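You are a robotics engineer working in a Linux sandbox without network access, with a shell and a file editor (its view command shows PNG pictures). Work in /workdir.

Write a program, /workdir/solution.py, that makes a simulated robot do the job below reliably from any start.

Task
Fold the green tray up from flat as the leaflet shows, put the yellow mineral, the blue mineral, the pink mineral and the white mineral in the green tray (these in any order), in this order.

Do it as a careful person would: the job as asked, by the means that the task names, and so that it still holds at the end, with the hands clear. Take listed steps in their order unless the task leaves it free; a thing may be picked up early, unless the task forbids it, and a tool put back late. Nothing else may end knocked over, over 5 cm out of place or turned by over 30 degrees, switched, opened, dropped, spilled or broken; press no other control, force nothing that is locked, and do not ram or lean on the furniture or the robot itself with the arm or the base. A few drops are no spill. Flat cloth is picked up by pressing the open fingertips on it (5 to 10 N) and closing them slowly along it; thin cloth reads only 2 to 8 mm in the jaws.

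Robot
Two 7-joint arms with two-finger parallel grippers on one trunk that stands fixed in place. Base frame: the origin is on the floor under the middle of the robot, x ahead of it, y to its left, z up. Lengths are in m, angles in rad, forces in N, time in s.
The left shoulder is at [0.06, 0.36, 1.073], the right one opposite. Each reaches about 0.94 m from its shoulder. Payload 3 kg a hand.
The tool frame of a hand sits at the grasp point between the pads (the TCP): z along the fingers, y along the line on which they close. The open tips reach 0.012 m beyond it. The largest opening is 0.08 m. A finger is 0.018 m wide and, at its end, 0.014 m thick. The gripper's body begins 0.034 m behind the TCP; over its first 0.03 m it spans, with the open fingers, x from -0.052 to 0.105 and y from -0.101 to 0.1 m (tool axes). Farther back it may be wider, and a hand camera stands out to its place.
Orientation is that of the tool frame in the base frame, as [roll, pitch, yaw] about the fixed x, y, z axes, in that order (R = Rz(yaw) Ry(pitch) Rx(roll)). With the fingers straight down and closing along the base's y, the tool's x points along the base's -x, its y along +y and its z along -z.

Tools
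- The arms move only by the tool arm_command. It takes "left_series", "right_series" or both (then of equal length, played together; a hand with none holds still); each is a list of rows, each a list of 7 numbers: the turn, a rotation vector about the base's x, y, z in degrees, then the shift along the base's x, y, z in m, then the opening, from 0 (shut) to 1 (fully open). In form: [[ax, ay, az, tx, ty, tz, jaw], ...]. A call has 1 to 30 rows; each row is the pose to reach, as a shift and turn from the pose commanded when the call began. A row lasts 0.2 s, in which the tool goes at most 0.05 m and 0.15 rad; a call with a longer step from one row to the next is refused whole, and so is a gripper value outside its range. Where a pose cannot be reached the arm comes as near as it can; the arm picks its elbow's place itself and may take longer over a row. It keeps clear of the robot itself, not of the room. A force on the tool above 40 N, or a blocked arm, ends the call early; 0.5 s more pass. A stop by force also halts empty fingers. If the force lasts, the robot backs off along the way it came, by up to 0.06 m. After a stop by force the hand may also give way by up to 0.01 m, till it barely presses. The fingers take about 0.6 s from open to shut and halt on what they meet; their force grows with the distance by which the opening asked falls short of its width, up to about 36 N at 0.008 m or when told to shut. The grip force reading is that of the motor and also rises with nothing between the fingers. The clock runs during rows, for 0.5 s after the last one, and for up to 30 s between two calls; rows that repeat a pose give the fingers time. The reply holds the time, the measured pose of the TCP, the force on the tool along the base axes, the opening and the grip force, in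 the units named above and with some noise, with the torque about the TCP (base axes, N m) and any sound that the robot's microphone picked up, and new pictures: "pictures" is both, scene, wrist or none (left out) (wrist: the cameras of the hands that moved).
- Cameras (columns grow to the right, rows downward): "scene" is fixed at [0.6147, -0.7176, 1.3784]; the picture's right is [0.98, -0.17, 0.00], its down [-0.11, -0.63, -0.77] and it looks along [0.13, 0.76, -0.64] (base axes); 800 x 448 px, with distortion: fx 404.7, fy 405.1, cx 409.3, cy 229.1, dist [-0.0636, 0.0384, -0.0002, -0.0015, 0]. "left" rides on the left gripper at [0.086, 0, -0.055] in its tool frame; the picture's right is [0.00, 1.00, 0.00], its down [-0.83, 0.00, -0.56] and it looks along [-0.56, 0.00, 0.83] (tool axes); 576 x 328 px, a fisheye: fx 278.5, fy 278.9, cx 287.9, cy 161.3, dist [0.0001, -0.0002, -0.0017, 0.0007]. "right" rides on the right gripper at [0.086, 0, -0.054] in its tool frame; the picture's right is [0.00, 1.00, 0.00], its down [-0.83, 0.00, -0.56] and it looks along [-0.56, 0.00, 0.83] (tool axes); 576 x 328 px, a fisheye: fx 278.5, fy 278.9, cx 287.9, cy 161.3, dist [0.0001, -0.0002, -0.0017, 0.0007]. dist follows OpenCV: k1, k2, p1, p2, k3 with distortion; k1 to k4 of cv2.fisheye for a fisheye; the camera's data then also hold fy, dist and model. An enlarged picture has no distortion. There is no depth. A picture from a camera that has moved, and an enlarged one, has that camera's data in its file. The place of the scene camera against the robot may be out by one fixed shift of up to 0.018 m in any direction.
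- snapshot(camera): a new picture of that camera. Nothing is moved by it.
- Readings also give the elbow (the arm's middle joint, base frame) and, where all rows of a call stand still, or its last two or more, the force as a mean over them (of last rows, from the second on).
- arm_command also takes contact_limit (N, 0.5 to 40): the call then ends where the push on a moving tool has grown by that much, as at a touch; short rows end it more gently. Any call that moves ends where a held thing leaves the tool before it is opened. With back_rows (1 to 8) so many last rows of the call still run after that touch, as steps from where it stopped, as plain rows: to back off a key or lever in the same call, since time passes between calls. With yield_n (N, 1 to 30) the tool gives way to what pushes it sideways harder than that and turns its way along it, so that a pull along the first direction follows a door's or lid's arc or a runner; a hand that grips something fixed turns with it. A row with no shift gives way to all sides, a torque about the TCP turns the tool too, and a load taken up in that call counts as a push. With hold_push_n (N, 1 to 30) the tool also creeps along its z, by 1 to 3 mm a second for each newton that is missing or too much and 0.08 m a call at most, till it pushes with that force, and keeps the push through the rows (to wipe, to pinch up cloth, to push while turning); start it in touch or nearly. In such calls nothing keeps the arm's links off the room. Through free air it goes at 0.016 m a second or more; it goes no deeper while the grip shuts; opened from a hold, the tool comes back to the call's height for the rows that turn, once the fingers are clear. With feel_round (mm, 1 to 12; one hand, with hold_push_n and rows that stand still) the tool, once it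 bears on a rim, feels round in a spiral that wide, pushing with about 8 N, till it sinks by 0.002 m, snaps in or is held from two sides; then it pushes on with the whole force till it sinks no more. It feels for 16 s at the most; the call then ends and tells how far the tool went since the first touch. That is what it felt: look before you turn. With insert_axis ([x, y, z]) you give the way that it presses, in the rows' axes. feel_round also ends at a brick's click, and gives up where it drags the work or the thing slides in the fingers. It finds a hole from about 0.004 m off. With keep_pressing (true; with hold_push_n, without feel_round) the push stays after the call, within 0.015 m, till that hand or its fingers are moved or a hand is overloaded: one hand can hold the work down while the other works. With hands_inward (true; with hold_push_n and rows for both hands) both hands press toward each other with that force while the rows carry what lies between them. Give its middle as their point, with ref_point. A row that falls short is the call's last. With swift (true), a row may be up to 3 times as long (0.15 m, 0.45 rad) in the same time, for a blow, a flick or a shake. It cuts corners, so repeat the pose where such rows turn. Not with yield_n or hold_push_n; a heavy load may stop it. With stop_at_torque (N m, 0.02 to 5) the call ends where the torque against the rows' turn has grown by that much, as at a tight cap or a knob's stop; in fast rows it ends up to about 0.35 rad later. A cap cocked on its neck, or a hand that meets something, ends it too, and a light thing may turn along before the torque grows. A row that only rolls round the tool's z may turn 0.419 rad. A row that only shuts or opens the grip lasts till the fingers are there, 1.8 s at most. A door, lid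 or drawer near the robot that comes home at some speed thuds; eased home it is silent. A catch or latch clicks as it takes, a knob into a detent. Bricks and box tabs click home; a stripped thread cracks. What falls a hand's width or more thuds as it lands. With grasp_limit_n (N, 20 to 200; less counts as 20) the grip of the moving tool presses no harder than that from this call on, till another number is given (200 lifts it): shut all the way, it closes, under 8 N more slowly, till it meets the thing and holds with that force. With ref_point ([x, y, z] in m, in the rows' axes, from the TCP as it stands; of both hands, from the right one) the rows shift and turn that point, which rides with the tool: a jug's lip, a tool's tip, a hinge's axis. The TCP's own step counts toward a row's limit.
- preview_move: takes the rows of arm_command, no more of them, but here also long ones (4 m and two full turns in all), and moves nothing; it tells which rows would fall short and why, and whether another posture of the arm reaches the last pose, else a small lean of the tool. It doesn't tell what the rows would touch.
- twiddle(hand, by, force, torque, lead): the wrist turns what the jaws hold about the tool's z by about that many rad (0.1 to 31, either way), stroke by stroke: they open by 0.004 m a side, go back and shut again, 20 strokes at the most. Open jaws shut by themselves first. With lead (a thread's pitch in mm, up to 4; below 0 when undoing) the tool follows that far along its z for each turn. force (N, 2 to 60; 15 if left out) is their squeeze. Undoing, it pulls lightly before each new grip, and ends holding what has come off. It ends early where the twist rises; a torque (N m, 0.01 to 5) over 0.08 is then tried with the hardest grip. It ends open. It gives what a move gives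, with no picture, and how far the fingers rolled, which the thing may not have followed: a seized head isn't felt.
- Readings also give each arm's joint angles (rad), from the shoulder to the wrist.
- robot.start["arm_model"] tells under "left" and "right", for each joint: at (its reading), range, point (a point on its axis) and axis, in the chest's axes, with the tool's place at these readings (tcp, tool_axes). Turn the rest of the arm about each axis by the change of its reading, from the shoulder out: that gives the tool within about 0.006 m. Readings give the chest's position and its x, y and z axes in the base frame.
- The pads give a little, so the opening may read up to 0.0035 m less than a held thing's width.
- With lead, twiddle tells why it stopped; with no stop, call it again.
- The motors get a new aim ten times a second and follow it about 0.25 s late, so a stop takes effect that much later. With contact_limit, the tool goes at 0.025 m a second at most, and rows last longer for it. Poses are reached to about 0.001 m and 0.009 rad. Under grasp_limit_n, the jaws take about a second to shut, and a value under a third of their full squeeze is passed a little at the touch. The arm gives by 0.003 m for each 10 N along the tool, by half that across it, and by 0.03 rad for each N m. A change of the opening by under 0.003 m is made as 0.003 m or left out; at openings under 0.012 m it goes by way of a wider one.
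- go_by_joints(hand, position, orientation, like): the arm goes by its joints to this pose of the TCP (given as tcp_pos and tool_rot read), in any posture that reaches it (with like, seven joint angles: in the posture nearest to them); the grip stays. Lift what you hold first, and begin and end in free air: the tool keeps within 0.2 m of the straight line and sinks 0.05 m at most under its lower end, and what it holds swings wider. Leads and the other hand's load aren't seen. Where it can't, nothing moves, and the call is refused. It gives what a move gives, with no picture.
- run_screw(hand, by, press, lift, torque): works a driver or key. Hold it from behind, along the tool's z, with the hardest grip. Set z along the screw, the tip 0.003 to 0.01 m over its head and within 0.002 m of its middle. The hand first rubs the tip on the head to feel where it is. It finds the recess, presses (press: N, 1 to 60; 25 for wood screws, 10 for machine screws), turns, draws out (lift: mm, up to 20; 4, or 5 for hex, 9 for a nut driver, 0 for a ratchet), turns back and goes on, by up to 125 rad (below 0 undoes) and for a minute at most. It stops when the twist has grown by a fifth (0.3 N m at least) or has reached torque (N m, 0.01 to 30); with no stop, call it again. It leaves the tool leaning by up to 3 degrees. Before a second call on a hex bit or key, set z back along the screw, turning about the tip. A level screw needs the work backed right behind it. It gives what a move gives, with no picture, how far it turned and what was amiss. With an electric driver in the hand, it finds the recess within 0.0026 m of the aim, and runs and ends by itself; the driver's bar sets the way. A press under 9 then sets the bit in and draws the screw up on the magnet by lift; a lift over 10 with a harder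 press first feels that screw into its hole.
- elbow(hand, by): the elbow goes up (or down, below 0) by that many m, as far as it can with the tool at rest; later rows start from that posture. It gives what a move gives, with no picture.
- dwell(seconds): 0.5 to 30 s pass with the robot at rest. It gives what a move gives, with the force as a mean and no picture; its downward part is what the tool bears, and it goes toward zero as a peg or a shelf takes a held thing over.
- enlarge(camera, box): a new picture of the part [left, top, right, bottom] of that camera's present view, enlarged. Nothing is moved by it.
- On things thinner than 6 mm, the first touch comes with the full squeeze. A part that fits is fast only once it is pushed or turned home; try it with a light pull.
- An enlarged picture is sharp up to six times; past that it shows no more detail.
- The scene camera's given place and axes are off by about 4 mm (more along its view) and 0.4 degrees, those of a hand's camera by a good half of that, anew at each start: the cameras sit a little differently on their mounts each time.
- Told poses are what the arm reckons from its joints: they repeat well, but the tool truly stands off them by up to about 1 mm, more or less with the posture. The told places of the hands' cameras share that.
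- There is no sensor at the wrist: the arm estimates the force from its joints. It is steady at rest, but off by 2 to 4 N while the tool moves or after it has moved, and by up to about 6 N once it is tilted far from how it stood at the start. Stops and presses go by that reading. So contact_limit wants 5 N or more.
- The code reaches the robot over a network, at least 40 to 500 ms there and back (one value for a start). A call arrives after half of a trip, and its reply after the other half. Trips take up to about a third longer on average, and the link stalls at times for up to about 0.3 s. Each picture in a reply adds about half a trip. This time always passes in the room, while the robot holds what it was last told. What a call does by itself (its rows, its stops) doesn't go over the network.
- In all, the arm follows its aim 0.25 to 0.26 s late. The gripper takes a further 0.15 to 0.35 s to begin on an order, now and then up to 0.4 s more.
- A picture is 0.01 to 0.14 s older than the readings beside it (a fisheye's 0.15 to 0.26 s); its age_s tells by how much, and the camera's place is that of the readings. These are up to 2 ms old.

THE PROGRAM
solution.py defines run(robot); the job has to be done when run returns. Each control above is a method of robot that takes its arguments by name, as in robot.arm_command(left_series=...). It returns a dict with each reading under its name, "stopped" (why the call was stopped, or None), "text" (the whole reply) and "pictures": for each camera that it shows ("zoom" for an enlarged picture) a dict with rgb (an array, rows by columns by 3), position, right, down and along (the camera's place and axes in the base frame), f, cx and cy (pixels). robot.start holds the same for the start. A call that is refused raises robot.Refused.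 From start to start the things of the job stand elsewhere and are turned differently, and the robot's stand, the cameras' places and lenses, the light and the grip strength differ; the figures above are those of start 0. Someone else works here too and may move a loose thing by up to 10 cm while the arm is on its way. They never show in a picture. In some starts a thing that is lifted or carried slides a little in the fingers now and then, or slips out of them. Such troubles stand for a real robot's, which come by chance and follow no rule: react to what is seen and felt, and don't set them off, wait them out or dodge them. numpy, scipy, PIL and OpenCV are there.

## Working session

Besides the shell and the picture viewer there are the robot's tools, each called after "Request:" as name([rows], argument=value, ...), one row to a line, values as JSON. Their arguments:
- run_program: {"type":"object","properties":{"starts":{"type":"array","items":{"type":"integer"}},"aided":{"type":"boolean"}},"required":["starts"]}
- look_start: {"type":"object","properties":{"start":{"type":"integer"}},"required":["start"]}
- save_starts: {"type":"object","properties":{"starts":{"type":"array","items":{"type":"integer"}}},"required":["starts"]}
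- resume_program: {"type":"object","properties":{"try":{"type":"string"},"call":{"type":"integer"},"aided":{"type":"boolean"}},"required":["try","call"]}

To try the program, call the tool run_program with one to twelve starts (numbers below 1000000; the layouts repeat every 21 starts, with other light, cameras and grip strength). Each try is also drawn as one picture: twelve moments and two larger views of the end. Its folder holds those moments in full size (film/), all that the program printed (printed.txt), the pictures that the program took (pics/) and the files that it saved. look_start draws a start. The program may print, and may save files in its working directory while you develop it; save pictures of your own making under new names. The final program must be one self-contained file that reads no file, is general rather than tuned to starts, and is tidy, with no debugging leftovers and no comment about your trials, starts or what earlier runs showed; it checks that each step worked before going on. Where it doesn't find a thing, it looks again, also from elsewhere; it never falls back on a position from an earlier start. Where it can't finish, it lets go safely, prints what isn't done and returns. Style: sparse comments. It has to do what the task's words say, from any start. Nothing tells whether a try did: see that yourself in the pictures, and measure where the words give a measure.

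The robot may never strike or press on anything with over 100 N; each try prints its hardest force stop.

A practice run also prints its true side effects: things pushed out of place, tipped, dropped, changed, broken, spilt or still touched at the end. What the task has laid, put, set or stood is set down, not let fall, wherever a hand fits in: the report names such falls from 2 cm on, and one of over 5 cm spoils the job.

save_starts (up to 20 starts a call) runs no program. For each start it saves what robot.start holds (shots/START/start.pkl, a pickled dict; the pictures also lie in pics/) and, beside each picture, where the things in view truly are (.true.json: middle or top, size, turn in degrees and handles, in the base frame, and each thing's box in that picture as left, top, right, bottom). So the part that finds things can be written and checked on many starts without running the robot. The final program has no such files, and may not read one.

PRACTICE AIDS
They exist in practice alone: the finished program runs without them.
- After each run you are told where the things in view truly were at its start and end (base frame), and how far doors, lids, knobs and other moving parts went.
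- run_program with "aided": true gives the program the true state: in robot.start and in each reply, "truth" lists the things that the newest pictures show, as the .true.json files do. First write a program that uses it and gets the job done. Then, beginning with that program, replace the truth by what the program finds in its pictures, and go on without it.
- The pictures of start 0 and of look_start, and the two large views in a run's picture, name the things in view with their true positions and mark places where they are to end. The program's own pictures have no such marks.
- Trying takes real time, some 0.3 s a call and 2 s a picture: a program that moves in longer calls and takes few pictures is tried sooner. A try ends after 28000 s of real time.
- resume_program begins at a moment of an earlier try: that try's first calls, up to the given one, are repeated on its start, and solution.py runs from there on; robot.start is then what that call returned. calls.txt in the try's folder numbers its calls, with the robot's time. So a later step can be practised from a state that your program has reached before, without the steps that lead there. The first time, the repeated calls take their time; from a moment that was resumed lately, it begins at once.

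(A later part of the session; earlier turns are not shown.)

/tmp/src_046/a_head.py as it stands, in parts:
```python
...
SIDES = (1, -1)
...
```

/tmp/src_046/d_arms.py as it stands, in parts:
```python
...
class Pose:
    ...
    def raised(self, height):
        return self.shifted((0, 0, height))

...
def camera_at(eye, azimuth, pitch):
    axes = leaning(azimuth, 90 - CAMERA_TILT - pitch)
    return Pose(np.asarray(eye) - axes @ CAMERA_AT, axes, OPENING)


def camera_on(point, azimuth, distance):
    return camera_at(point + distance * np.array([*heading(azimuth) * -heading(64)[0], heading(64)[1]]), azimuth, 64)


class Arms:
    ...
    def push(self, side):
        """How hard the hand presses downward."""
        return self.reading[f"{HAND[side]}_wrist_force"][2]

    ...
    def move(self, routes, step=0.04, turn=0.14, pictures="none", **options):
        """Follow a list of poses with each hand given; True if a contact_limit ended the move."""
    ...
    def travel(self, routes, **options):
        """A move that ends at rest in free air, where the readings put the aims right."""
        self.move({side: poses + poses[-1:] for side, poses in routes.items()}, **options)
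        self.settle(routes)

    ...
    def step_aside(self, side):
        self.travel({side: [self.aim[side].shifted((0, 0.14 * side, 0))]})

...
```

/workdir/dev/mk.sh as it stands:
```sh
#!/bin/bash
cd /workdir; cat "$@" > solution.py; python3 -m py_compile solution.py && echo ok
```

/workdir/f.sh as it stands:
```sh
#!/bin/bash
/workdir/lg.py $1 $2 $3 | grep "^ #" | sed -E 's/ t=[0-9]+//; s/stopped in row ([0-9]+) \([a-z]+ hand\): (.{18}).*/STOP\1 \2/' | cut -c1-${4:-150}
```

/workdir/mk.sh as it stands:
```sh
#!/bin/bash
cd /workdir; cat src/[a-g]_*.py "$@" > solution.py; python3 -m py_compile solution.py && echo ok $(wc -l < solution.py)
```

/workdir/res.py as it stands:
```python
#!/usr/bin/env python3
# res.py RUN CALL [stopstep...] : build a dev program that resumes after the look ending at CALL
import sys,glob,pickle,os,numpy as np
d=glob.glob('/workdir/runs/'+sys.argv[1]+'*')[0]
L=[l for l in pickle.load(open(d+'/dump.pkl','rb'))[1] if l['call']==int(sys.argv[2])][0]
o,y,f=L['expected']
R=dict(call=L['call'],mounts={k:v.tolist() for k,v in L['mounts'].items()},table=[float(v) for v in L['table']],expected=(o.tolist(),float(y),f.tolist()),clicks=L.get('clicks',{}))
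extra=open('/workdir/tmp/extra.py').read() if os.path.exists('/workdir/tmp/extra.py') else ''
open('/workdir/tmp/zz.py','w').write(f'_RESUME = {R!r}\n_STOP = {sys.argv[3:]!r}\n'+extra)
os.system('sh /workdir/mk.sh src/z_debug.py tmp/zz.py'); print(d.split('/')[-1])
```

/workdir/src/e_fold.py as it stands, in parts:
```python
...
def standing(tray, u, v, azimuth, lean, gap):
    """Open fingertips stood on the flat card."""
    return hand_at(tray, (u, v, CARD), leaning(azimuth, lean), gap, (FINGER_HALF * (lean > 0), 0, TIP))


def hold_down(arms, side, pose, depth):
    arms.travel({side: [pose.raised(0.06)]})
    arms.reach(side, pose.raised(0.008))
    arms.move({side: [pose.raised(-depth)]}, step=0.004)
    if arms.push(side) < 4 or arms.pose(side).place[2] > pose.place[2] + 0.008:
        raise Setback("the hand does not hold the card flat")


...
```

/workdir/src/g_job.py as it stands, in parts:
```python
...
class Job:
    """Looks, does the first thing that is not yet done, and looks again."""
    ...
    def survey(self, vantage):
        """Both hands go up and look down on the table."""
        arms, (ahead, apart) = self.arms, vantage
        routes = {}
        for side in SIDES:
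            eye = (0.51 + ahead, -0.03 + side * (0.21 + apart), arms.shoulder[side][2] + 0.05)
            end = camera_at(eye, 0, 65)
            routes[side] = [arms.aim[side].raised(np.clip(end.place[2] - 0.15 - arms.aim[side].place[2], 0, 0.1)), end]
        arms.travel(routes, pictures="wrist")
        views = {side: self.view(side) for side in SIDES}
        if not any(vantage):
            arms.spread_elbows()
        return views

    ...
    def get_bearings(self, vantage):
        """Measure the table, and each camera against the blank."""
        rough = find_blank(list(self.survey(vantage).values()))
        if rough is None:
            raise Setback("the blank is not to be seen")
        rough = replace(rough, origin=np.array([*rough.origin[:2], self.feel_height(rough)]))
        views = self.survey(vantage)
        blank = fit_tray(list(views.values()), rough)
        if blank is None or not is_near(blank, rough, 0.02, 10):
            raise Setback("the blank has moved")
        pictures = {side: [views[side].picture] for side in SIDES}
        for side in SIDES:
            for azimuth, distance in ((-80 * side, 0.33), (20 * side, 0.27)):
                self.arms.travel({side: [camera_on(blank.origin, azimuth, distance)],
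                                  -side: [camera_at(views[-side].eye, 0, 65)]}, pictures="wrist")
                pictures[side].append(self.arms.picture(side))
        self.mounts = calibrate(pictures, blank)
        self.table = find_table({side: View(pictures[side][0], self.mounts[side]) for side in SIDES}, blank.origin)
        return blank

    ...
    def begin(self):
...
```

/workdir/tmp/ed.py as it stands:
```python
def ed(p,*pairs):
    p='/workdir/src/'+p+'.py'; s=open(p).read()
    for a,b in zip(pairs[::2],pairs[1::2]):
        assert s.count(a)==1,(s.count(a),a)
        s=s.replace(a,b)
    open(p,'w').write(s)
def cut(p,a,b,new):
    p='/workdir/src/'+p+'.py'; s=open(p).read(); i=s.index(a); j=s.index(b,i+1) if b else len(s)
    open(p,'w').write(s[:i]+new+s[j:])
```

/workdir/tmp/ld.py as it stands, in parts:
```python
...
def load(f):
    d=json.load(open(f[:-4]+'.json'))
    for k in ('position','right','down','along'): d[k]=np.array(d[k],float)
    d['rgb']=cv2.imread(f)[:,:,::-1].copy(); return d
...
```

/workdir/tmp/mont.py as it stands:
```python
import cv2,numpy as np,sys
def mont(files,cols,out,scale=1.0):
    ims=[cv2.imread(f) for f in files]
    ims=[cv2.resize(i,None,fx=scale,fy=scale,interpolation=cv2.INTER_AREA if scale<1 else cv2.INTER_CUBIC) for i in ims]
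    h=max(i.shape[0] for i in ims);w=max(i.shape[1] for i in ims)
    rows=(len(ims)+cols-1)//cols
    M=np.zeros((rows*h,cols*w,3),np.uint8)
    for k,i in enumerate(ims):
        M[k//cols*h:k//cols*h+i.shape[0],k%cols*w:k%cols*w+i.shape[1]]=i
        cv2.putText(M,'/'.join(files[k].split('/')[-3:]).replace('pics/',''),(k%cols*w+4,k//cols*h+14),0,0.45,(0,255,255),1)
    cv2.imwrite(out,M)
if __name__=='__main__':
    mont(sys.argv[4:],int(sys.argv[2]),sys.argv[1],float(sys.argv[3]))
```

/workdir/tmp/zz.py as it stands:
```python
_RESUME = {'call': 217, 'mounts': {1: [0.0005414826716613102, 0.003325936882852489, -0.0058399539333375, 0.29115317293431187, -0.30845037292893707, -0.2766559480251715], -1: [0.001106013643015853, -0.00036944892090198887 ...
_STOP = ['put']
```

Request:
run_program(starts=[0,8,9,10,12,14], aided=true)

```text
start 0: the program ran to its end; ended at 842 s after 310 calls; force stops 1, the hardest at 40 N; side effects: none; picture: runs/051_start0/film.png
truly, at the start (base frame, m): green tray middle [0.706, -0.057, 0.741], turned -87.0 degrees; yellow mineral middle [0.582, 0.138, 0.758], turned -100.0 degrees; green tray inside top [0.71, -0.057, 0.743], turned -87.0 degrees; blue mineral middle [0.725, 0.27, 0.759], turned -111.0 degrees; pink mineral middle [0.621, -0.37, 0.759], turned -134.0 degrees; white mineral middle [0.807, -0.287, 0.759], turned -75.0 degrees; green tray left front ear middle [0.617, 0.055, 0.741], turned to 0.0 degrees (shut 90.0, open 0.0); green tray left inner wall middle [0.698, 0.114, 0.741], turned to 0.0 degrees (shut 90.0, open 0.0); green tray left wall top middle [0.7, 0.087, 0.741], turned to 0.0 degrees (shut 90.0, open 0.0); green tray left outer wall middle [0.701, 0.06, 0.741],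 turned to 0.0 degrees (shut 90.0, open 0.0); green tray right front ear middle [0.627, -0.178, 0.741], turned to 0.0 degrees (shut 90.0, open 0.0); green tray left back ear middle [0.785, 0.063, 0.741], turned to 0.0 degrees (shut 90.0, open 0.0); green tray front wall middle [0.621, -0.061, 0.741], turned to 0.0 degrees (shut 90.0, open 0.0); green tray right wall top middle [0.713, -0.202, 0.741], turned to 0.0 degrees (shut 90.0, open 0.0); green tray right inner wall middle [0.714, -0.229, 0.741], turned to 0.0 degrees (shut 90.0, open 0.0); green tray right outer wall middle [0.712, -0.175, 0.741], turned to 0.0 degrees (shut 90.0, open 0.0)
truly, at the end (base frame, m): green tray middle [0.622, -0.046, 0.741], turned -89.0 degrees; yellow mineral middle [0.648, -0.045, 0.761], turned -89.0 degrees; green tray inside top [0.626, -0.046, 0.743], turned -89.0 degrees; blue mineral middle [0.594, -0.047, 0.762], turned -89.0 degrees; pink mineral middle [0.623, -0.097, 0.762], turned 1.0 degrees; white mineral middle [0.621, 0.005, 0.762], turned 2.0 degrees; green tray right wall top middle [0.623, -0.136, 0.79], turned to 88.9 degrees (shut 90.0, open 0.0); green tray left wall top middle [0.621, 0.044, 0.79], turned to 86.7 degrees (shut 90.0, open 0.0); green tray right outer wall middle [0.623, -0.139, 0.766], turned to 89.4 degrees (shut 90.0, open 0.0); green tray right inner wall middle [0.623, -0.132, 0.766], turned to 90.2 degrees (shut 90.0, open 0.0); green tray left outer wall middle [0.621, 0.048, 0.766], turned to 89.4 degrees (shut 90.0, open 0.0); green tray left inner wall middle [0.621, 0.041, 0.766], turned to 92.4 degrees (shut 90.0, open 0.0); green tray front wall middle [0.56, -0.046, 0.766], turned to 89.4 degrees (shut 90.0, open 0.0);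 green tray back wall middle [0.684, -0.045, 0.766], turned to 89.4 degrees (shut 90.0, open 0.0)
truly, parts that move: green tray left front ear turns from 90 (shut) to 0 (open) degrees: 0 at the start, -22.6 to 151.3 on the way, 89.5 at the end; green tray left inner wall turns from 90 (shut) to 0 (open) degrees: 0 at the start, 0 to 109.4 on the way, 92.4 at the end; green tray left wall top turns from 90 (shut) to 0 (open) degrees: 0 at the start, 0 to 95 on the way, 86.7 at the end; green tray left outer wall turns from 90 (shut) to 0 (open) degrees: 0 at the start, 0 to 92 on the way, 89.4 at the end; green tray right front ear turns from 90 (shut) to 0 (open) degrees: 0 at the start, -22.6 to 155.2 on the way, 89.5 at the end; green tray left back ear turns from 90 (shut) to 0 (open) degrees: 0 at the start, -19.6 to 151.8 on the way, 89.5 at the end; green tray front wall turns from 90 (shut) to 0 (open) degrees: 0 at the start, -0.3 to 144.1 on the way, 89.4 at the end; green tray right wall top turns from 90 (shut) to 0 (open) degrees: 0 at the start, 0 to 99.5 on the way, 88.9 at the end
Trying to move the yellow mineral aside: the jaws have not got its base.
Trying to raise the front wall: a hand met something.
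The tray is folded and holds all four minerals.

start 8: the program ran to its end; ended at 119 s after 44 calls; force stops 0; side effects: none; picture: runs/051_start8/film.png
truly, at the start (base frame, m): green tray middle [0.739, -0.075, 0.741], turned -93.0 degrees; yellow mineral middle [0.639, 0.184, 0.758], turned -66.0 degrees; green tray inside top [0.743, -0.075, 0.743], turned -93.0 degrees; blue mineral middle [0.716, 0.218, 0.759], turned -123.0 degrees; pink mineral middle [0.686, -0.375, 0.759], turned -64.0 degrees; white mineral middle [0.811, -0.361, 0.759], turned -50.0 degrees; green tray left front ear middle [0.661, 0.046, 0.741], turned to 0.0 degrees (shut 90.0, open 0.0); green tray right front ear middle [0.649, -0.187, 0.741], turned to 0.0 degrees (shut 90.0, open 0.0); green tray front wall middle [0.654, -0.071, 0.741], turned to 0.0 degrees (shut 90.0, open 0.0); green tray left inner wall middle [0.748, 0.096, 0.741], turned to 0.0 degrees (shut 90.0, open 0.0); green tray left wall top middle [0.747, 0.069, 0.741], turned to 0.0 degrees (shut 90.0, open 0.0); green tray left outer wall middle [0.745, 0.042, 0.741], turned to 0.0 degrees (shut 90.0, open 0.0); green tray right inner wall middle [0.73, -0.247, 0.741], turned to 0.0 degrees (shut 90.0, open 0.0); green tray right wall top middle [0.731, -0.22, 0.741], turned to 0.0 degrees (shut 90.0, open 0.0); green tray right outer wall middle [0.733, -0.193, 0.741], turned to 0.0 degrees (shut 90.0, open 0.0); green tray left back ear middle [0.83, 0.037, 0.741], turned to 0.0 degrees (shut 90.0, open 0.0)
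truly, at the end (base frame, m): green tray middle [0.74, -0.075, 0.741], turned -93.0 degrees; yellow mineral middle [0.639, 0.184, 0.758], turned -66.0 degrees; green tray inside top [0.744, -0.075, 0.743], turned -93.0 degrees; blue mineral middle [0.716, 0.218, 0.759], turned -123.0 degrees; pink mineral middle [0.686, -0.375, 0.759], turned -64.0 degrees; white mineral middle [0.811, -0.361, 0.759], turned -50.0 degrees; green tray front wall middle [0.654, -0.07, 0.742], turned to 0.0 degrees (shut 90.0, open 0.0); green tray right outer wall middle [0.734, -0.192, 0.742], turned to 0.0 degrees (shut 90.0, open 0.0); green tray back wall middle [0.826, -0.079, 0.742], turned to 0.0 degrees (shut 90.0, open 0.0); green tray right front ear middle [0.65, -0.187, 0.742], turned to 0.0 degrees (shut 90.0, open 0.0); green tray left outer wall middle [0.746, 0.043, 0.742], turned to 0.0 degrees (shut 90.0, open 0.0); green tray left front ear middle [0.662, 0.046, 0.742], turned to 0.0 degrees (shut 90.0, open 0.0); green tray right wall top middle [0.733, -0.219, 0.742], turned to -0.0 degrees (shut 90.0, open 0.0); green tray left wall top middle [0.747, 0.07, 0.742], turned to -0.0 degrees (shut 90.0, open 0.0); green tray right back ear middle [0.818, -0.196, 0.742], turned to 0.0 degrees (shut 90.0, open 0.0); green tray right inner wall middle [0.731, -0.246, 0.742], turned to -0.0 degrees (shut 90.0, open 0.0)
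truly, parts that move: green tray left front ear turns from 90 (shut) to 0 (open) degrees: 0 at the start, 0 to 0 on the way, 0 at the end; green tray right front ear turns from 90 (shut) to 0 (open) degrees: 0 at the start, 0 to 0 on the way, 0 at the end; green tray front wall turns from 90 (shut) to 0 (open) degrees: 0 at the start, 0 to 0 on the way, 0 at the end; green tray left inner wall turns from 90 (shut) to 0 (open) degrees: 0 at the start, 0 to 0 on the way, -0 at the end; green tray left wall top turns from 90 (shut) to 0 (open) degrees: 0 at the start, 0 to 0 on the way, -0 at the end; green tray left outer wall turns from 90 (shut) to 0 (open) degrees: 0 at the start, 0 to 0 on the way, 0 at the end; green tray right inner wall turns from 90 (shut) to 0 (open) degrees: 0 at the start, 0 to 0 on the way, -0 at the end; green tray right wall top turns from 90 (shut) to 0 (open) degrees: 0 at the start, 0 to 0 on the way, -0 at the end
While getting its bearings: a pose was out of reach.
While getting its bearings: an edge of the table is not to be seen.
While getting its bearings: an edge of the table is not to be seen.
While getting its bearings: a pose was out of reach.
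Not done: cannot find the blank on the table.

start 9: the program ran to its end; ended at 891 s after 328 calls; force stops 0; side effects: none; picture: runs/051_start9/film.png
truly, at the start (base frame, m): green tray middle [0.693, -0.068, 0.741], turned -70.0 degrees; yellow mineral middle [0.677, 0.29, 0.758], turned -101.0 degrees; green tray inside top [0.697, -0.067, 0.743], turned -70.0 degrees; blue mineral middle [0.815, 0.245, 0.759], turned -101.0 degrees; pink mineral middle [0.656, -0.312, 0.759], turned -120.0 degrees; white mineral middle [0.856, -0.332, 0.759], turned -101.0 degrees; green tray right front ear middle [0.653, -0.207, 0.741], turned to 0.0 degrees (shut 90.0, open 0.0); green tray front wall middle [0.613, -0.097, 0.741], turned to 0.0 degrees (shut 90.0, open 0.0); green tray right outer wall middle [0.733, -0.179, 0.741], turned to 0.0 degrees (shut 90.0, open 0.0); green tray right wall top middle [0.742, -0.205, 0.741], turned to 0.0 degrees (shut 90.0, open 0.0); green tray right inner wall middle [0.751, -0.23, 0.741], turned to 0.0 degrees (shut 90.0, open 0.0); green tray left front ear middle [0.575, 0.013, 0.741], turned to 0.0 degrees (shut 90.0, open 0.0); green tray left inner wall middle [0.636, 0.093, 0.741], turned to 0.0 degrees (shut 90.0, open 0.0); green tray left wall top middle [0.645, 0.068, 0.741], turned to 0.0 degrees (shut 90.0, open 0.0); green tray left outer wall middle [0.654, 0.042, 0.741], turned to 0.0 degrees (shut 90.0, open 0.0); green tray right back ear middle [0.812, -0.15, 0.741], turned to 0.0 degrees (shut 90.0, open 0.0)
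truly, at the end (base frame, m): green tray middle [0.619, -0.039, 0.741], turned -90.0 degrees; yellow mineral middle [0.645, -0.038, 0.761], turned -92.0 degrees; green tray inside top [0.623, -0.039, 0.743], turned -90.0 degrees; blue mineral middle [0.593, -0.038, 0.762], turned -90.0 degrees; pink mineral middle [0.618, -0.089, 0.762], turned 179.0 degrees; white mineral middle [0.62, 0.011, 0.762], turned 0.0 degrees; green tray right wall top middle [0.618, -0.129, 0.79], turned to 87.8 degrees (shut 90.0, open 0.0); green tray left wall top middle [0.619, 0.051, 0.79], turned to 87.9 degrees (shut 90.0, open 0.0); green tray right outer wall middle [0.618, -0.132, 0.766], turned to 89.4 degrees (shut 90.0, open 0.0); green tray right inner wall middle [0.618, -0.125, 0.766], turned to 91.3 degrees (shut 90.0, open 0.0); green tray left outer wall middle [0.619, 0.055, 0.766], turned to 89.4 degrees (shut 90.0, open 0.0); green tray left inner wall middle [0.619, 0.048, 0.766], turned to 91.2 degrees (shut 90.0, open 0.0); green tray front wall middle [0.557, -0.038, 0.766], turned to 89.4 degrees (shut 90.0, open 0.0); green tray back wall middle [0.681, -0.039, 0.766], turned to 89.4 degrees (shut 90.0, open 0.0)
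truly, parts that move: green tray right front ear turns from 90 (shut) to 0 (open) degrees: 0 at the start, -17.3 to 159.3 on the way, 89.5 at the end; green tray front wall turns from 90 (shut) to 0 (open) degrees: 0 at the start, -0.3 to 142.1 on the way, 89.4 at the end; green tray right outer wall turns from 90 (shut) to 0 (open) degrees: 0 at the start, 0 to 90.7 on the way, 89.4 at the end; green tray right wall top turns from 90 (shut) to 0 (open) degrees: 0 at the start, 0 to 98.9 on the way, 87.8 at the end; green tray right inner wall turns from 90 (shut) to 0 (open) degrees: 0 at the start, 0 to 109.8 on the way, 91.3 at the end; green tray left front ear turns from 90 (shut) to 0 (open) degrees: 0 at the start, -17.3 to 151.9 on the way, 89.5 at the end; green tray left inner wall turns from 90 (shut) to 0 (open) degrees: 0 at the start, 0 to 110.1 on the way, 91.2 at the end; green tray left wall top turns from 90 (shut) to 0 (open) degrees: 0 at the start, 0 to 98.2 on the way, 87.9 at the end
Trying to move the yellow mineral aside: something is in the way.
Trying to put the pink mineral in the tray: what the hand held got away.
The tray is folded and holds all four minerals.

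start 10: the program ran to its end; ended at 908 s after 305 calls; force stops 0; side effects: none; picture: runs/051_start10/film.png
truly, at the start (base frame, m): green tray middle [0.697, -0.022, 0.741], turned -117.0 degrees; yellow mineral middle [0.575, 0.138, 0.758], turned -95.0 degrees; green tray inside top [0.701, -0.024, 0.743], turned -117.0 degrees; blue mineral middle [0.763, 0.288, 0.759], turned -118.0 degrees; pink mineral middle [0.686, -0.285, 0.759], turned -116.0 degrees; white mineral middle [0.68, -0.371, 0.759], turned -78.0 degrees; green tray left front ear middle [0.676, 0.121, 0.741], turned to 0.0 degrees (shut 90.0, open 0.0); green tray right inner wall middle [0.618, -0.174, 0.741], turned to 0.0 degrees (shut 90.0, open 0.0); green tray front wall middle [0.621, 0.018, 0.741], turned to 0.0 degrees (shut 90.0, open 0.0); green tray right wall top middle [0.63, -0.15, 0.741], turned to 0.0 degrees (shut 90.0, open 0.0); green tray left outer wall middle [0.751, 0.082, 0.741], turned to 0.0 degrees (shut 90.0, open 0.0); green tray left wall top middle [0.764, 0.107, 0.741], turned to 0.0 degrees (shut 90.0, open 0.0); green tray left inner wall middle [0.776, 0.13, 0.741], turned to 0.0 degrees (shut 90.0, open 0.0); green tray right outer wall middle [0.643, -0.126, 0.741], turned to 0.0 degrees (shut 90.0, open 0.0); green tray right front ear middle [0.568, -0.087, 0.741], turned to 0.0 degrees (shut 90.0, open 0.0); green tray right back ear middle [0.718, -0.164, 0.741], turned to 0.0 degrees (shut 90.0, open 0.0)
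truly, at the end (base frame, m): green tray middle [0.614, -0.044, 0.741], turned -90.0 degrees; yellow mineral middle [0.64, -0.044, 0.761], turned -90.0 degrees; green tray inside top [0.618, -0.044, 0.743], turned -90.0 degrees; blue mineral middle [0.588, -0.044, 0.762], turned -91.0 degrees; pink mineral middle [0.615, -0.094, 0.762], turned 1.0 degrees; white mineral middle [0.615, 0.006, 0.762], turned -1.0 degrees; green tray right wall top middle [0.615, -0.135, 0.79], turned to 88.6 degrees (shut 90.0, open 0.0); green tray left wall top middle [0.614, 0.046, 0.79], turned to 87.9 degrees (shut 90.0, open 0.0); green tray right outer wall middle [0.615, -0.138, 0.766], turned to 89.4 degrees (shut 90.0, open 0.0); green tray right inner wall middle [0.615, -0.131, 0.766], turned to 90.5 degrees (shut 90.0, open 0.0); green tray left outer wall middle [0.614, 0.049, 0.766], turned to 89.4 degrees (shut 90.0, open 0.0); green tray left inner wall middle [0.614, 0.042, 0.766], turned to 91.2 degrees (shut 90.0, open 0.0); green tray front wall middle [0.553, -0.044, 0.766], turned to 89.4 degrees (shut 90.0, open 0.0); green tray back wall middle [0.676, -0.044, 0.766], turned to 89.4 degrees (shut 90.0, open 0.0); tray leaflet middle [0.944, -0.167, 0.873], turned -90.0 degrees
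truly, parts that move: green tray left front ear turns from 90 (shut) to 0 (open) degrees: 0 at the start, -17.4 to 153.9 on the way, 89.5 at the end; green tray right inner wall turns from 90 (shut) to 0 (open) degrees: 0 at the start, 0 to 107.1 on the way, 90.5 at the end; green tray front wall turns from 90 (shut) to 0 (open) degrees: 0 at the start, -0.2 to 142.2 on the way, 89.4 at the end; green tray right wall top turns from 90 (shut) to 0 (open) degrees: 0 at the start, 0 to 99.6 on the way, 88.6 at the end; green tray left outer wall turns from 90 (shut) to 0 (open) degrees: 0 at the start, 0 to 91.8 on the way, 89.4 at the end; green tray left wall top turns from 90 (shut) to 0 (open) degrees: 0 at the start, 0 to 98 on the way, 87.9 at the end; green tray left inner wall turns from 90 (shut) to 0 (open) degrees: 0 at the start, 0 to 111.3 on the way, 91.2 at the end; green tray right outer wall turns from 90 (shut) to 0 (open) degrees: 0 at the start, 0 to 90.6 on the way, 89.4 at the end
Trying to put the white mineral in the tray: the jaws have not got its base.
The tray is folded and holds all four minerals.

start 12: the program ran to its end; ended at 795 s after 294 calls; force stops 0; side effects: none; picture: runs/051_start12/film.png
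truly, at the start (base frame, m): green tray middle [0.729, -0.005, 0.741], turned -81.0 degrees; yellow mineral middle [0.659, 0.235, 0.758], turned -101.0 degrees; green tray inside top [0.733, -0.004, 0.743], turned -81.0 degrees; blue mineral middle [0.753, 0.235, 0.759], turned -132.0 degrees; pink mineral middle [0.57, -0.261, 0.759], turned -111.0 degrees; white mineral middle [0.744, -0.278, 0.759], turned -72.0 degrees; green tray left front ear middle [0.628, 0.097, 0.741], turned to 0.0 degrees (shut 90.0, open 0.0); green tray right front ear middle [0.665, -0.133, 0.741], turned to 0.0 degrees (shut 90.0, open 0.0); green tray left inner wall middle [0.702, 0.165, 0.741], turned to 0.0 degrees (shut 90.0, open 0.0); green tray right inner wall middle [0.757, -0.174, 0.741], turned to 0.0 degrees (shut 90.0, open 0.0); green tray left wall top middle [0.707, 0.138, 0.741], turned to 0.0 degrees (shut 90.0, open 0.0); green tray right wall top middle [0.752, -0.148, 0.741], turned to 0.0 degrees (shut 90.0, open 0.0); green tray left outer wall middle [0.711, 0.111, 0.741], turned to 0.0 degrees (shut 90.0, open 0.0); green tray right outer wall middle [0.748, -0.121, 0.741], turned to 0.0 degrees (shut 90.0, open 0.0); green tray left back ear middle [0.794, 0.124, 0.741], turned to 0.0 degrees (shut 90.0, open 0.0); green tray right back ear middle [0.831, -0.107, 0.741], turned to 0.0 degrees (shut 90.0, open 0.0)
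truly, at the end (base frame, m): green tray middle [0.611, -0.045, 0.741], turned -90.0 degrees; yellow mineral middle [0.64, -0.045, 0.761], turned -92.0 degrees; green tray inside top [0.615, -0.045, 0.743], turned -90.0 degrees; blue mineral middle [0.585, -0.043, 0.762], turned -91.0 degrees; pink mineral middle [0.612, -0.095, 0.762], turned 0.0 degrees; white mineral middle [0.612, 0.01, 0.762], turned -1.0 degrees; green tray right wall top middle [0.61, -0.135, 0.79], turned to 89.6 degrees (shut 90.0, open 0.0); green tray left wall top middle [0.612, 0.046, 0.79], turned to 86.7 degrees (shut 90.0, open 0.0); green tray right outer wall middle [0.61, -0.138, 0.766], turned to 89.4 degrees (shut 90.0, open 0.0); green tray right inner wall middle [0.61, -0.131, 0.766], turned to 89.5 degrees (shut 90.0, open 0.0); green tray left outer wall middle [0.612, 0.049, 0.766], turned to 89.4 degrees (shut 90.0, open 0.0); green tray left inner wall middle [0.612, 0.042, 0.766], turned to 92.5 degrees (shut 90.0, open 0.0); green tray front wall middle [0.549, -0.044, 0.766], turned to 89.4 degrees (shut 90.0, open 0.0); green tray back wall middle [0.673, -0.045, 0.766], turned to 89.4 degrees (shut 90.0, open 0.0)
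truly, parts that move: green tray left front ear turns from 90 (shut) to 0 (open) degrees: 0 at the start, -14.9 to 153.4 on the way, 89.5 at the end; green tray right front ear turns from 90 (shut) to 0 (open) degrees: 0 at the start, -14.9 to 153.8 on the way, 89.5 at the end; green tray left inner wall turns from 90 (shut) to 0 (open) degrees: 0 at the start, 0 to 110 on the way, 92.5 at the end; green tray right inner wall turns from 90 (shut) to 0 (open) degrees: 0 at the start, 0 to 105.7 on the way, 89.5 at the end; green tray left wall top turns from 90 (shut) to 0 (open) degrees: 0 at the start, 0 to 98.3 on the way, 86.7 at the end; green tray right wall top turns from 90 (shut) to 0 (open) degrees: 0 at the start, 0 to 99.6 on the way, 89.6 at the end; green tray left outer wall turns from 90 (shut) to 0 (open) degrees: 0 at the start, 0 to 92.1 on the way, 89.4 at the end; green tray right outer wall turns from 90 (shut) to 0 (open) degrees: 0 at the start, 0 to 90.6 on the way, 89.4 at the end
Trying to move the yellow mineral aside: the jaws have not got its base.
The tray is folded and holds all four minerals.

start 14: the program ran to its end; ended at 736 s after 270 calls; force stops 0; side effects: none; picture: runs/051_start14/film.png
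truly, at the start (base frame, m): green tray middle [0.672, -0.039, 0.741], turned -73.0 degrees; yellow mineral middle [0.603, 0.219, 0.758], turned -82.0 degrees; green tray inside top [0.676, -0.038, 0.743], turned -73.0 degrees; blue mineral middle [0.743, 0.212, 0.759], turned -125.0 degrees; pink mineral middle [0.615, -0.33, 0.759], turned -72.0 degrees; white mineral middle [0.759, -0.366, 0.759], turned -46.0 degrees; green tray left inner wall middle [0.623, 0.126, 0.741], turned to 0.0 degrees (shut 90.0, open 0.0); green tray right front ear middle [0.625, -0.175, 0.741], turned to 0.0 degrees (shut 90.0, open 0.0); green tray left wall top middle [0.631, 0.1, 0.741], turned to 0.0 degrees (shut 90.0, open 0.0); green tray left outer wall middle [0.639, 0.074, 0.741], turned to 0.0 degrees (shut 90.0, open 0.0); green tray left back ear middle [0.72, 0.097, 0.741], turned to 0.0 degrees (shut 90.0, open 0.0); green tray right inner wall middle [0.721, -0.204, 0.741], turned to 0.0 degrees (shut 90.0, open 0.0); green tray right wall top middle [0.714, -0.178, 0.741], turned to 0.0 degrees (shut 90.0, open 0.0); green tray right outer wall middle [0.706, -0.152, 0.741], turned to 0.0 degrees (shut 90.0, open 0.0); green tray front wall middle [0.59, -0.063, 0.741], turned to 0.0 degrees (shut 90.0, open 0.0); green tray left front ear middle [0.558, 0.049, 0.741], turned to 0.0 degrees (shut 90.0, open 0.0)
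truly, at the end (base frame, m): green tray middle [0.621, -0.045, 0.741], turned -90.0 degrees; yellow mineral middle [0.648, -0.045, 0.761], turned -91.0 degrees; green tray inside top [0.625, -0.045, 0.743], turned -90.0 degrees; blue mineral middle [0.594, -0.045, 0.762], turned -92.0 degrees; pink mineral middle [0.621, -0.096, 0.762], turned -1.0 degrees; white mineral middle [0.622, 0.005, 0.762], turned 1.0 degrees; green tray right wall top middle [0.62, -0.135, 0.79], turned to 87.9 degrees (shut 90.0, open 0.0); green tray left wall top middle [0.622, 0.045, 0.79], turned to 88.2 degrees (shut 90.0, open 0.0); green tray right outer wall middle [0.62, -0.138, 0.766], turned to 89.4 degrees (shut 90.0, open 0.0); green tray right inner wall middle [0.62, -0.131, 0.766], turned to 91.2 degrees (shut 90.0, open 0.0); green tray left outer wall middle [0.622, 0.049, 0.766], turned to 89.4 degrees (shut 90.0, open 0.0); green tray left inner wall middle [0.622, 0.042, 0.766], turned to 90.9 degrees (shut 90.0, open 0.0); green tray front wall middle [0.559, -0.044, 0.766], turned to 89.4 degrees (shut 90.0, open 0.0); green tray back wall middle [0.683, -0.045, 0.766], turned to 89.4 degrees (shut 90.0, open 0.0)
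truly, parts that move: green tray left inner wall turns from 90 (shut) to 0 (open) degrees: 0 at the start, 0 to 109 on the way, 90.9 at the end; green tray right front ear turns from 90 (shut) to 0 (open) degrees: 0 at the start, -18.8 to 153.2 on the way, 89.5 at the end; green tray left wall top turns from 90 (shut) to 0 (open) degrees: 0 at the start, 0 to 98.2 on the way, 88.2 at the end; green tray left outer wall turns from 90 (shut) to 0 (open) degrees: 0 at the start, 0 to 91.1 on the way, 89.4 at the end; green tray left back ear turns from 90 (shut) to 0 (open) degrees: 0 at the start, -20.8 to 149.8 on the way, 89.5 at the end; green tray right inner wall turns from 90 (shut) to 0 (open) degrees: 0 at the start, 0 to 99.1 on the way, 91.2 at the end; green tray right wall top turns from 90 (shut) to 0 (open) degrees: 0 at the start, 0 to 99.8 on the way, 87.9 at the end; green tray right outer wall turns from 90 (shut) to 0 (open) degrees: 0 at the start, 0 to 90.6 on the way, 89.4 at the end
Trying to move the pink mineral aside: the jaws have not got its base.
The tray is folded and holds all four minerals.
```

```bash
cd /workdir && cat > ab.sh <<'E'
#!/bin/sh
# abnormal lines only
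./lg.py "$1" | python3 -c "
import sys,re
prev=''
for l in sys.stdin:
    l=l.rstrip(); m=re.sub(r'\[#\d+ (click|lost)[, click]*\]','',l) if l.startswith('roll') else l
    key=l.split('#')[0]; bad='40N' in m or 'REACH' in m or 'ERR' in m or 'lost]' in m or re.search(r' V([5-9]|1\d)| \w:e\d|press',m) or (key==prev and not key.startswith('slide')) or l.startswith('==')
    a=re.search(r'aim \S+ \S+ \[ *(\S+) +(\S+) *\] (\S+)',l)
    if a and (abs(float(a[1]))>4 or abs(float(a[2]))>4 or abs(float(a[3]))>6): bad=True
    if l.startswith('roll') and l.count('click')!=2: bad=True
    if bad: print(l[:200])
    prev=key
"
E
chmod +x ab.sh; ./ab.sh 051; cut -c1-220 runs/051_start8/log.txt | grep -n REACH | sed 's/|.*t0//'; python3 tmp/mont.py tmp/m1.png 3 1 $(ls runs/051_start8/pics/*_{left,right}.png | sort | sed -n '3,8p;15,20p')
```

```text
== 051_start0
move yellow aside #21 aim -9 -8.0 [-0.3  1.8] 0.0 > 0.706,-0.058,3
raise front wall #82 [#89 40N] > 0.590,-0.021,-47
raise front wall #94 > 0.592,-0.020,-46 F=84/86 LF=-10/-10 RF=-10
== 051_start10
put white in tray #293 aim 0 0.0 [-1.4 -0.8] 3.0 > 0.615,-0.046,0 V4
== 051_start12
move yellow aside #21 aim -9 -8.0 [-0.5  0.7] 3.0 > 0.730,-0.004,9
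put white in tray #281 aim 18 18.0 [-4.2 -0.3] 0.0 > 0.612,-0.044,-1 V4
== 051_start14
== 051_start8
 [#10  left REACH: row 9 (row 9: the arm would meet the other arm; short by 0.009 m and 0.14 rad)] [#42  left REACH: row 13 (row 13: the arm would meet the other arm; short by 0.008 m and 0.14 rad)] [
== 051_start9
move yellow aside #39 aim -6 -6.0 [-1.9  0.5] 3.0 > 0.693,-0.068,20
put pink in tray #293 aim 0 0.0 [-1.2  1.1] 0.0 [#300 lost] > 0.619,-0.038,-0 V4
put pink in tray #304 aim -6 84.0 [-0.5  0.4] 1.0 > 0.619,-0.039,-0 V4
10:    #10 t=26 arm_c L14 z=184.6 F=-0,1,0 g=80.1 R14 z=302.8 F=2,1,-1 g=80.1  left REACH: row 9 (row 9: the arm would meet the other arm; short by 0.009 
42:    #42 t=117 arm_c L14 z=168.3 F=0,-1,-0 g=80.1 R14 z=307.8 F=0,0,1 g=80.1  left REACH: row 13 (row 13: the arm would meet the other arm; short by 0.0
44:    #44 t=119 arm_c L5 z=186.7 F=-1,-0,0 g=80.1  left REACH: row 2 (row 2: the arm would meet the other arm; short by 0.006 m and 0.0 rad)
```

View /workdir/tmp/m1.png

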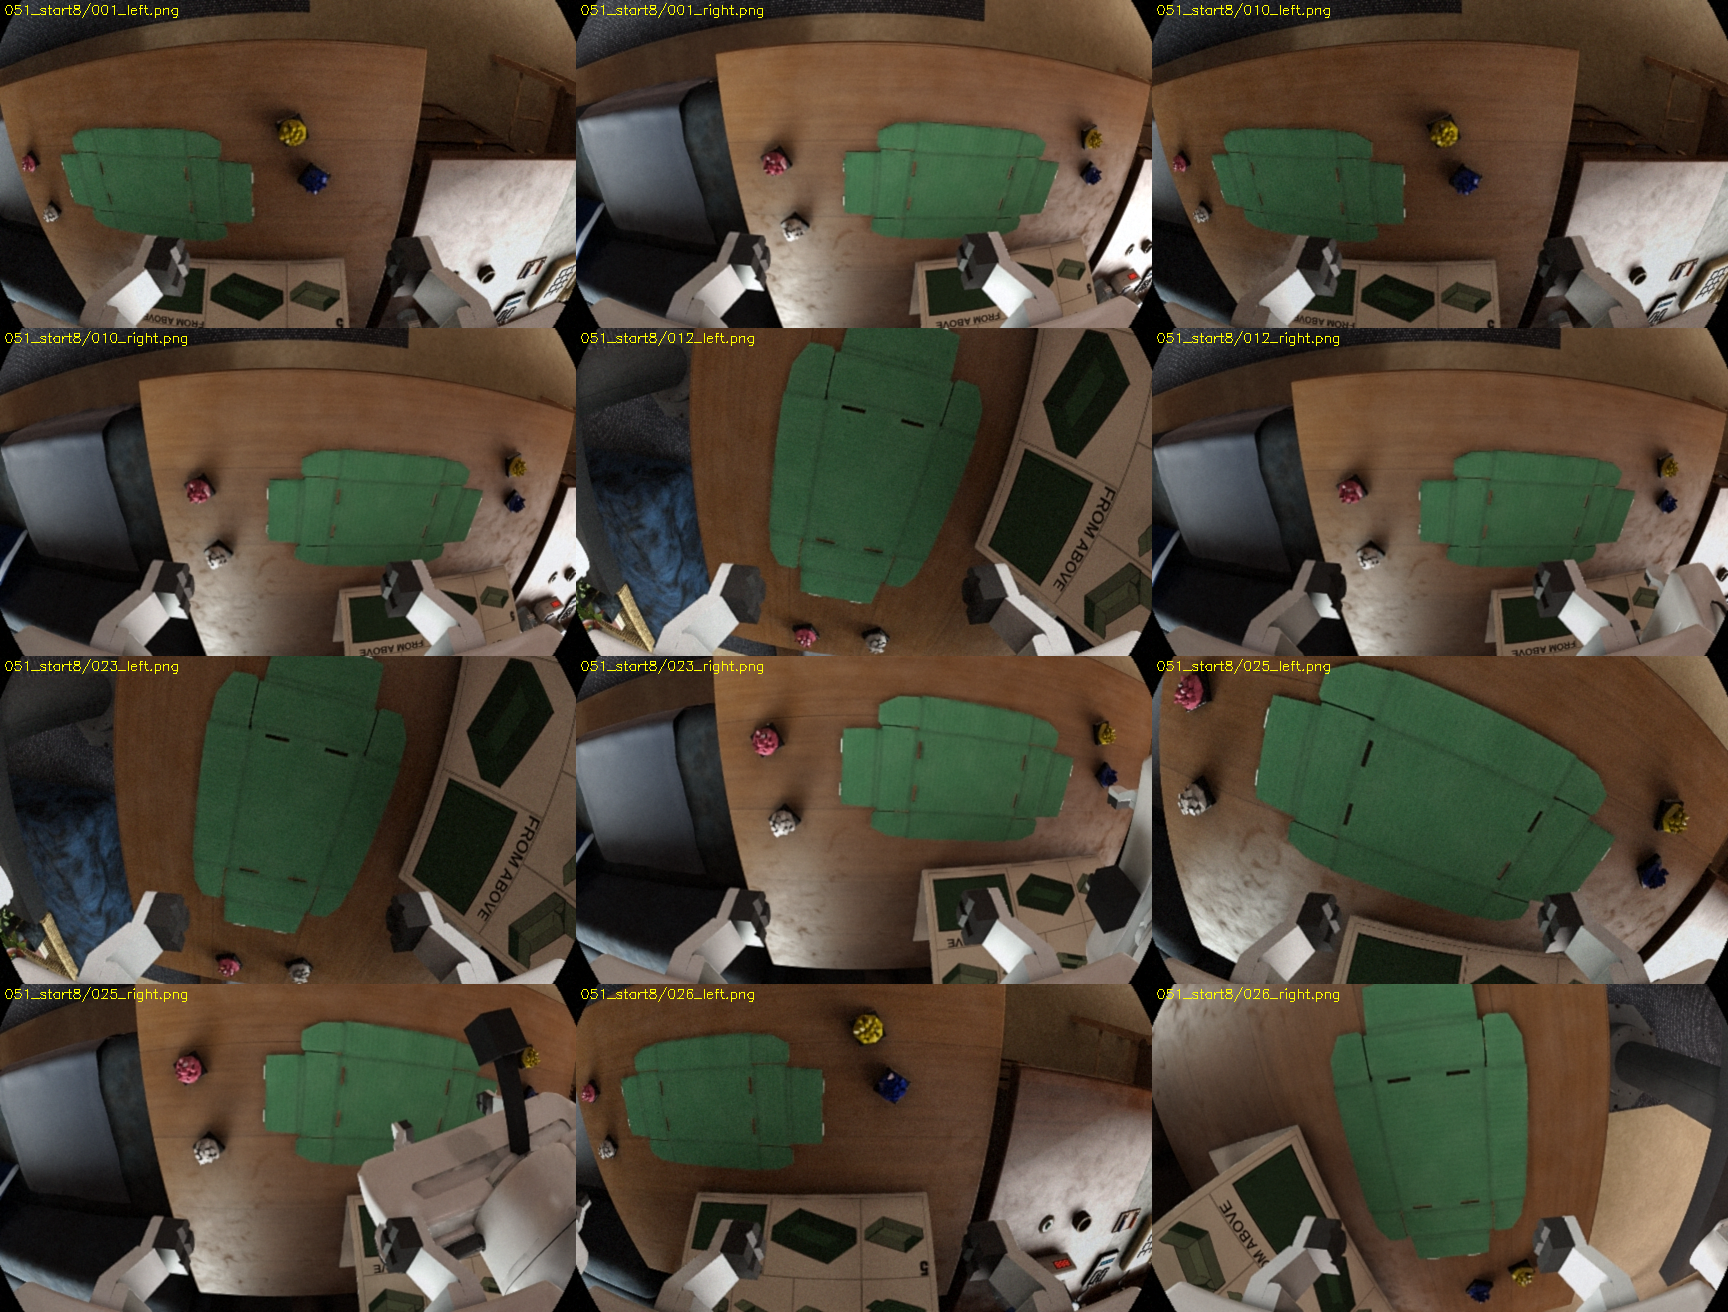

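```bash
cd /workdir && ./f.sh 051_start0 83 91 130; grep "passed its" runs/051_start0/log.txt | sed 's/.*stopped/stopped/'; awk '/STEP move the yellow/{f=1} f' runs/051_start9/log.txt | head -22 | sed -E 's/\|[-0-9 ]*@[^ ]* t[0-9]*//' | tr -s ' ' | cut -c1-220
```

```text
 #83 L18 z=101.7 F=-2,-1,2 g=8.8 R18 z=134.0 F=-0,-1,-1 g=56.0 | 0 24 0 0 0 0 1 0 - 1 0 - @0.587,-0.018,-47 t0 
 #84 R3 z=64.4 F=-0,-0,-1 g=56.0 | 0 24 0 0 0 0 1 0 - 1 0 - @0.587,-0.018,-47 t0 
 #85 R11 z=12.8 F=-2,-1,0 g=56.0 | 0 24 0 0 0 0 1 0 - 1 0 - @0.587,-0.018,-47 t0 
 #86 R4 z=4.2 F=-5,-2,15 g=56.0 | 0 24 0 0 0 0 1 0 - 1 0 - @0.587,-0.018,-48 t0 
 #87 L3 z=21.8 F=-1,-1,2 g=8.8 (R 16) | 0 24 0 0 0 0 1 0 - 1 0 - @0.587,-0.018,-48 t0 
 #88 L10 z=-27.7 F=-1,-1,2 g=8.8 (R 16) | 0 24 0 0 0 0 1 0 - 1 0 - @0.587,-0.018,-48 t0 
 #89 L30 z=-18.7 F=-2,-0,3 g=8.8 | 1 24 0 0 0 0 1 0 - 1 0 - @0.589,-0.020,-47 t0 STOP8 passed its limit a
 #90 L3 z=-18.8 F=-2,0,2 g=24.0 | 1 24 0 0 0 0 1 0 - 1 0 - @0.589,-0.020,-47 t0 
 #91 L5 z=34.8 F=-2,0,1 g=24.0 | 1 24 0 0 0 0 1 0 - 1 0 - @0.589,-0.020,-47 t0 
stopped in row 8 (right hand): passed its limit at 40 N (the readings are from after the stop); the commanded pose is no
STEP move the yellow mineral aside after call 24 {}
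 #25 t=66 arm_c R5 z=303.5 F=2,-1,-0 g=79.9 
 #26 t=68 arm_c L8 z=91.3 F=1,-0,1 g=79.9 
AIM yellow 1 [0.6764 0.2908 0.7409] -9 -8.0 [-0.6 0.8] 2.0
 #27 t=70 arm_c L3 z=56.0 F=-0,-0,1 g=65.9 
 #28 t=72 arm_c L10 z=6.6 F=1,-1,2 g=65.9 
 #29 t=74 arm_c L3 z=6.7 F=1,-1,2 g=37.7 
 #30 t=75 arm_c L2 z=24.9 F=0,-1,-1 g=37.7 
 #31 t=77 arm_c L3 z=25.4 F=0,-0,2 g=32.9 
 #32 t=78 arm_c L5 z=25.8 F=0,0,1 g=32.6 stopped in row 2 (left hand): changed by as much as was asked; the commanded pose now lies on the row's line, as far alo
 #33 t=79 arm_c L1 z=25.8 F=-0,0,3 g=32.6 
 #34 t=80 arm_c L3 z=25.6 F=2,0,3 g=32.6 
 #35 t=81 arm_c L5 z=25.6 F=1,0,1 g=32.2 stopped in row 2 (left hand): changed by as much as was asked; the commanded pose now lies on the row's line, as far alo
 #36 t=82 arm_c L16 z=25.6 F=0,0,2 g=32.2 stopped in row 2 (left hand): changed by as much as was asked; the commanded pose now lies on the row's line, as far alo
 #37 t=84 arm_c L3 z=25.6 F=1,0,1 g=47.4 
 #38 t=86 arm_c L5 z=86.1 F=-0,1,0 g=47.4 
 #39 t=88 arm_c L9 z=303.2 F=1,-0,1 g=79.9 R9 z=302.6 F=2,-2,0 g=79.9 
LOOK views=2 cpu=0.4 0.6934,-0.0673,20.0 est 0 0 0 0 0 0 0 0 0 0 0 0
 err -0.6,0.7,0.0 true 0 - 0 0 0 - 0 -0 -0 0 -0 -0 y(0.670,0.290|5 t0) b(0.808,0.244|7 t0) p(0.654,-0.310|3 t0) w(0.798,-0.328|5 t0)
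STEP move the yellow mineral aside after call 39 {}
 #40 t=90 arm_c R5 z=303.1 F=1,-1,-1 g=79.9 
 #41 t=93 arm_c L8 z=90.8 F=0,-0,0 g=79.9 
```

```bash
cd /workdir && python3 - <<'E'
import pickle,glob,re
s=pickle.load(open(glob.glob('shots/*/start.pkl')[0],'rb'))
print(s['arm_model']['right']['range'])
for d in sorted(glob.glob('runs/04[36]*')+glob.glob('runs/05*')):
    L=open(d+'/log.txt').read().split('\n'); o=[]
    for i,l in enumerate(L):
        if l.startswith('AIM'):
            R=[]
            for m in L[i+3:i+8]:
                q=re.search(r'([LR]\d+) z=(\S+) F=\S+ g=(\S+)',m)
                if not q: break
                st=re.search(r'stopped in row (\d+)',m)
                R.append((q[1],float(q[2]),float(q[3]),('!'+st[1]+('L' if 'left the' in m else '')) if st else ''))
            if len(R)>3 and R[0][2]>20:
                if max(abs(r[2]-R[0][2]) for r in R[:4])>0.6 or R[3][1]>R[0][1]+(4.5 if R[1][1]>50 else 1.5): print(d[5:],l[:10],' '.join('%s z%.1f g%.1f%s'%r for r in R[:4]))
E
```

```text
[[-2.86234, 2.86234], [-1.72788, 1.72788], [-2.86234, 2.86234], [0.10472, 3.03687], [-2.86234, 2.86234], [-0.57596, 3.12414], [-3.64774, 2.07694]]
043_start2 AIM yellow L3 z5.5 g37.5 L6 z70.6 g37.5 L7 z70.5 g0.0!6L L3 z70.6 g15.0
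046_start1 AIM yellow L3 z5.3 g52.2 L16 z5.2 g52.2!2 L3 z5.2 g67.2 L5 z65.4 g67.2
046_start13 AIM yellow L3 z4.9 g52.8 L16 z4.8 g52.4!2 L3 z4.8 g67.6 L5 z64.4 g67.6
046_start5 AIM yellow L3 z5.6 g52.4 L16 z5.5 g52.4!2 L3 z5.8 g67.4 L5 z65.8 g67.4
046_start5 AIM blue 1 L3 z6.0 g37.4 L6 z73.8 g24.1!6L L3 z73.8 g39.0 L5 z134.0 g39.0
050_start3 AIM blue 1 L3 z5.9 g37.7 L6 z74.2 g37.7 L16 z74.2 g0.0!6L L3 z74.5 g15.0
050_start4 AIM blue 1 L3 z5.3 g37.4 L6 z73.4 g37.4 L14 z73.4 g9.5!4L L3 z73.4 g24.1
051_start9 AIM yellow L3 z6.7 g37.7 L2 z24.9 g37.7 L3 z25.4 g32.9 L5 z25.8 g32.6!2
051_start9 AIM blue 1 L3 z6.5 g37.4 L6 z74.2 g37.4 L16 z74.1 g37.4 L14 z11.9 g37.0!14
051_start9 AIM pink - R3 z6.4 g37.0 R6 z74.0 g37.0 R15 z74.7 g0.0!8L R3 z74.5 g15.2
```

```bash
cd /workdir && cat > tmp/p.py <<'E'
exec(open('tmp/ed.py').read())
ed('g_job','''        views = self.survey(vantage)
        blank = fit''','''        views = self.survey(np.minimum(vantage, 0))
        blank = fit''','''        for side in SIDES:
            for azimuth, distance in ((-80 * side, 0.33), (20 * side, 0.27)):
                self.arms.travel({side: [camera_on(blank.origin, azimuth, distance)],
                                  -side: [camera_at(views[-side].eye, 0, 65)]}, pictures="wrist")
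''','''        for side in SIDES:
            self.arms.travel({-side: [camera_at(views[-side].eye - (0, 0.14 * side, 0), 0, 65)]})
            for azimuth, distance in ((-80 * side, 0.33), (20 * side, 0.27)):
                self.arms.travel({side: [camera_on(blank.origin, azimuth, distance)]}, pictures="wrist")
''')
E
python3 tmp/p.py; cat > tmp/extra.py <<'E'
def _work(s):
    s.begin(); arms, tray = s.arms, s.tray
    arms.step_aside(1)
    for name, u, v, az, lean, gap in (('asis', 0.005, -0.005, 180, 8, 0.056), ('lean0', 0.005, -0.005, 180, 0, 0.056), ('far', 0.035, -0.005, 180, 8, 0.056), ('v+', 0.005, 0.03, 180, 8, 0.056)):
        pose = standing(tray, u, v, az, lean, gap); stops = []; held = False
        for i in range(30):
            try:
                if not held: hold_down(arms, -1, pose, 0.008); held = True
                arms.move({1: [arms.aim[1]] * 30})
            except Setback: stops.append(i); held = False
        print(name, stops, round(arms.push(-1)))
        arms.move({-1: [pose.raised(0.05)]})
Job.work = _work
E
./res.py 051_start0 82
```

```text
ok 1342
051_start0
```

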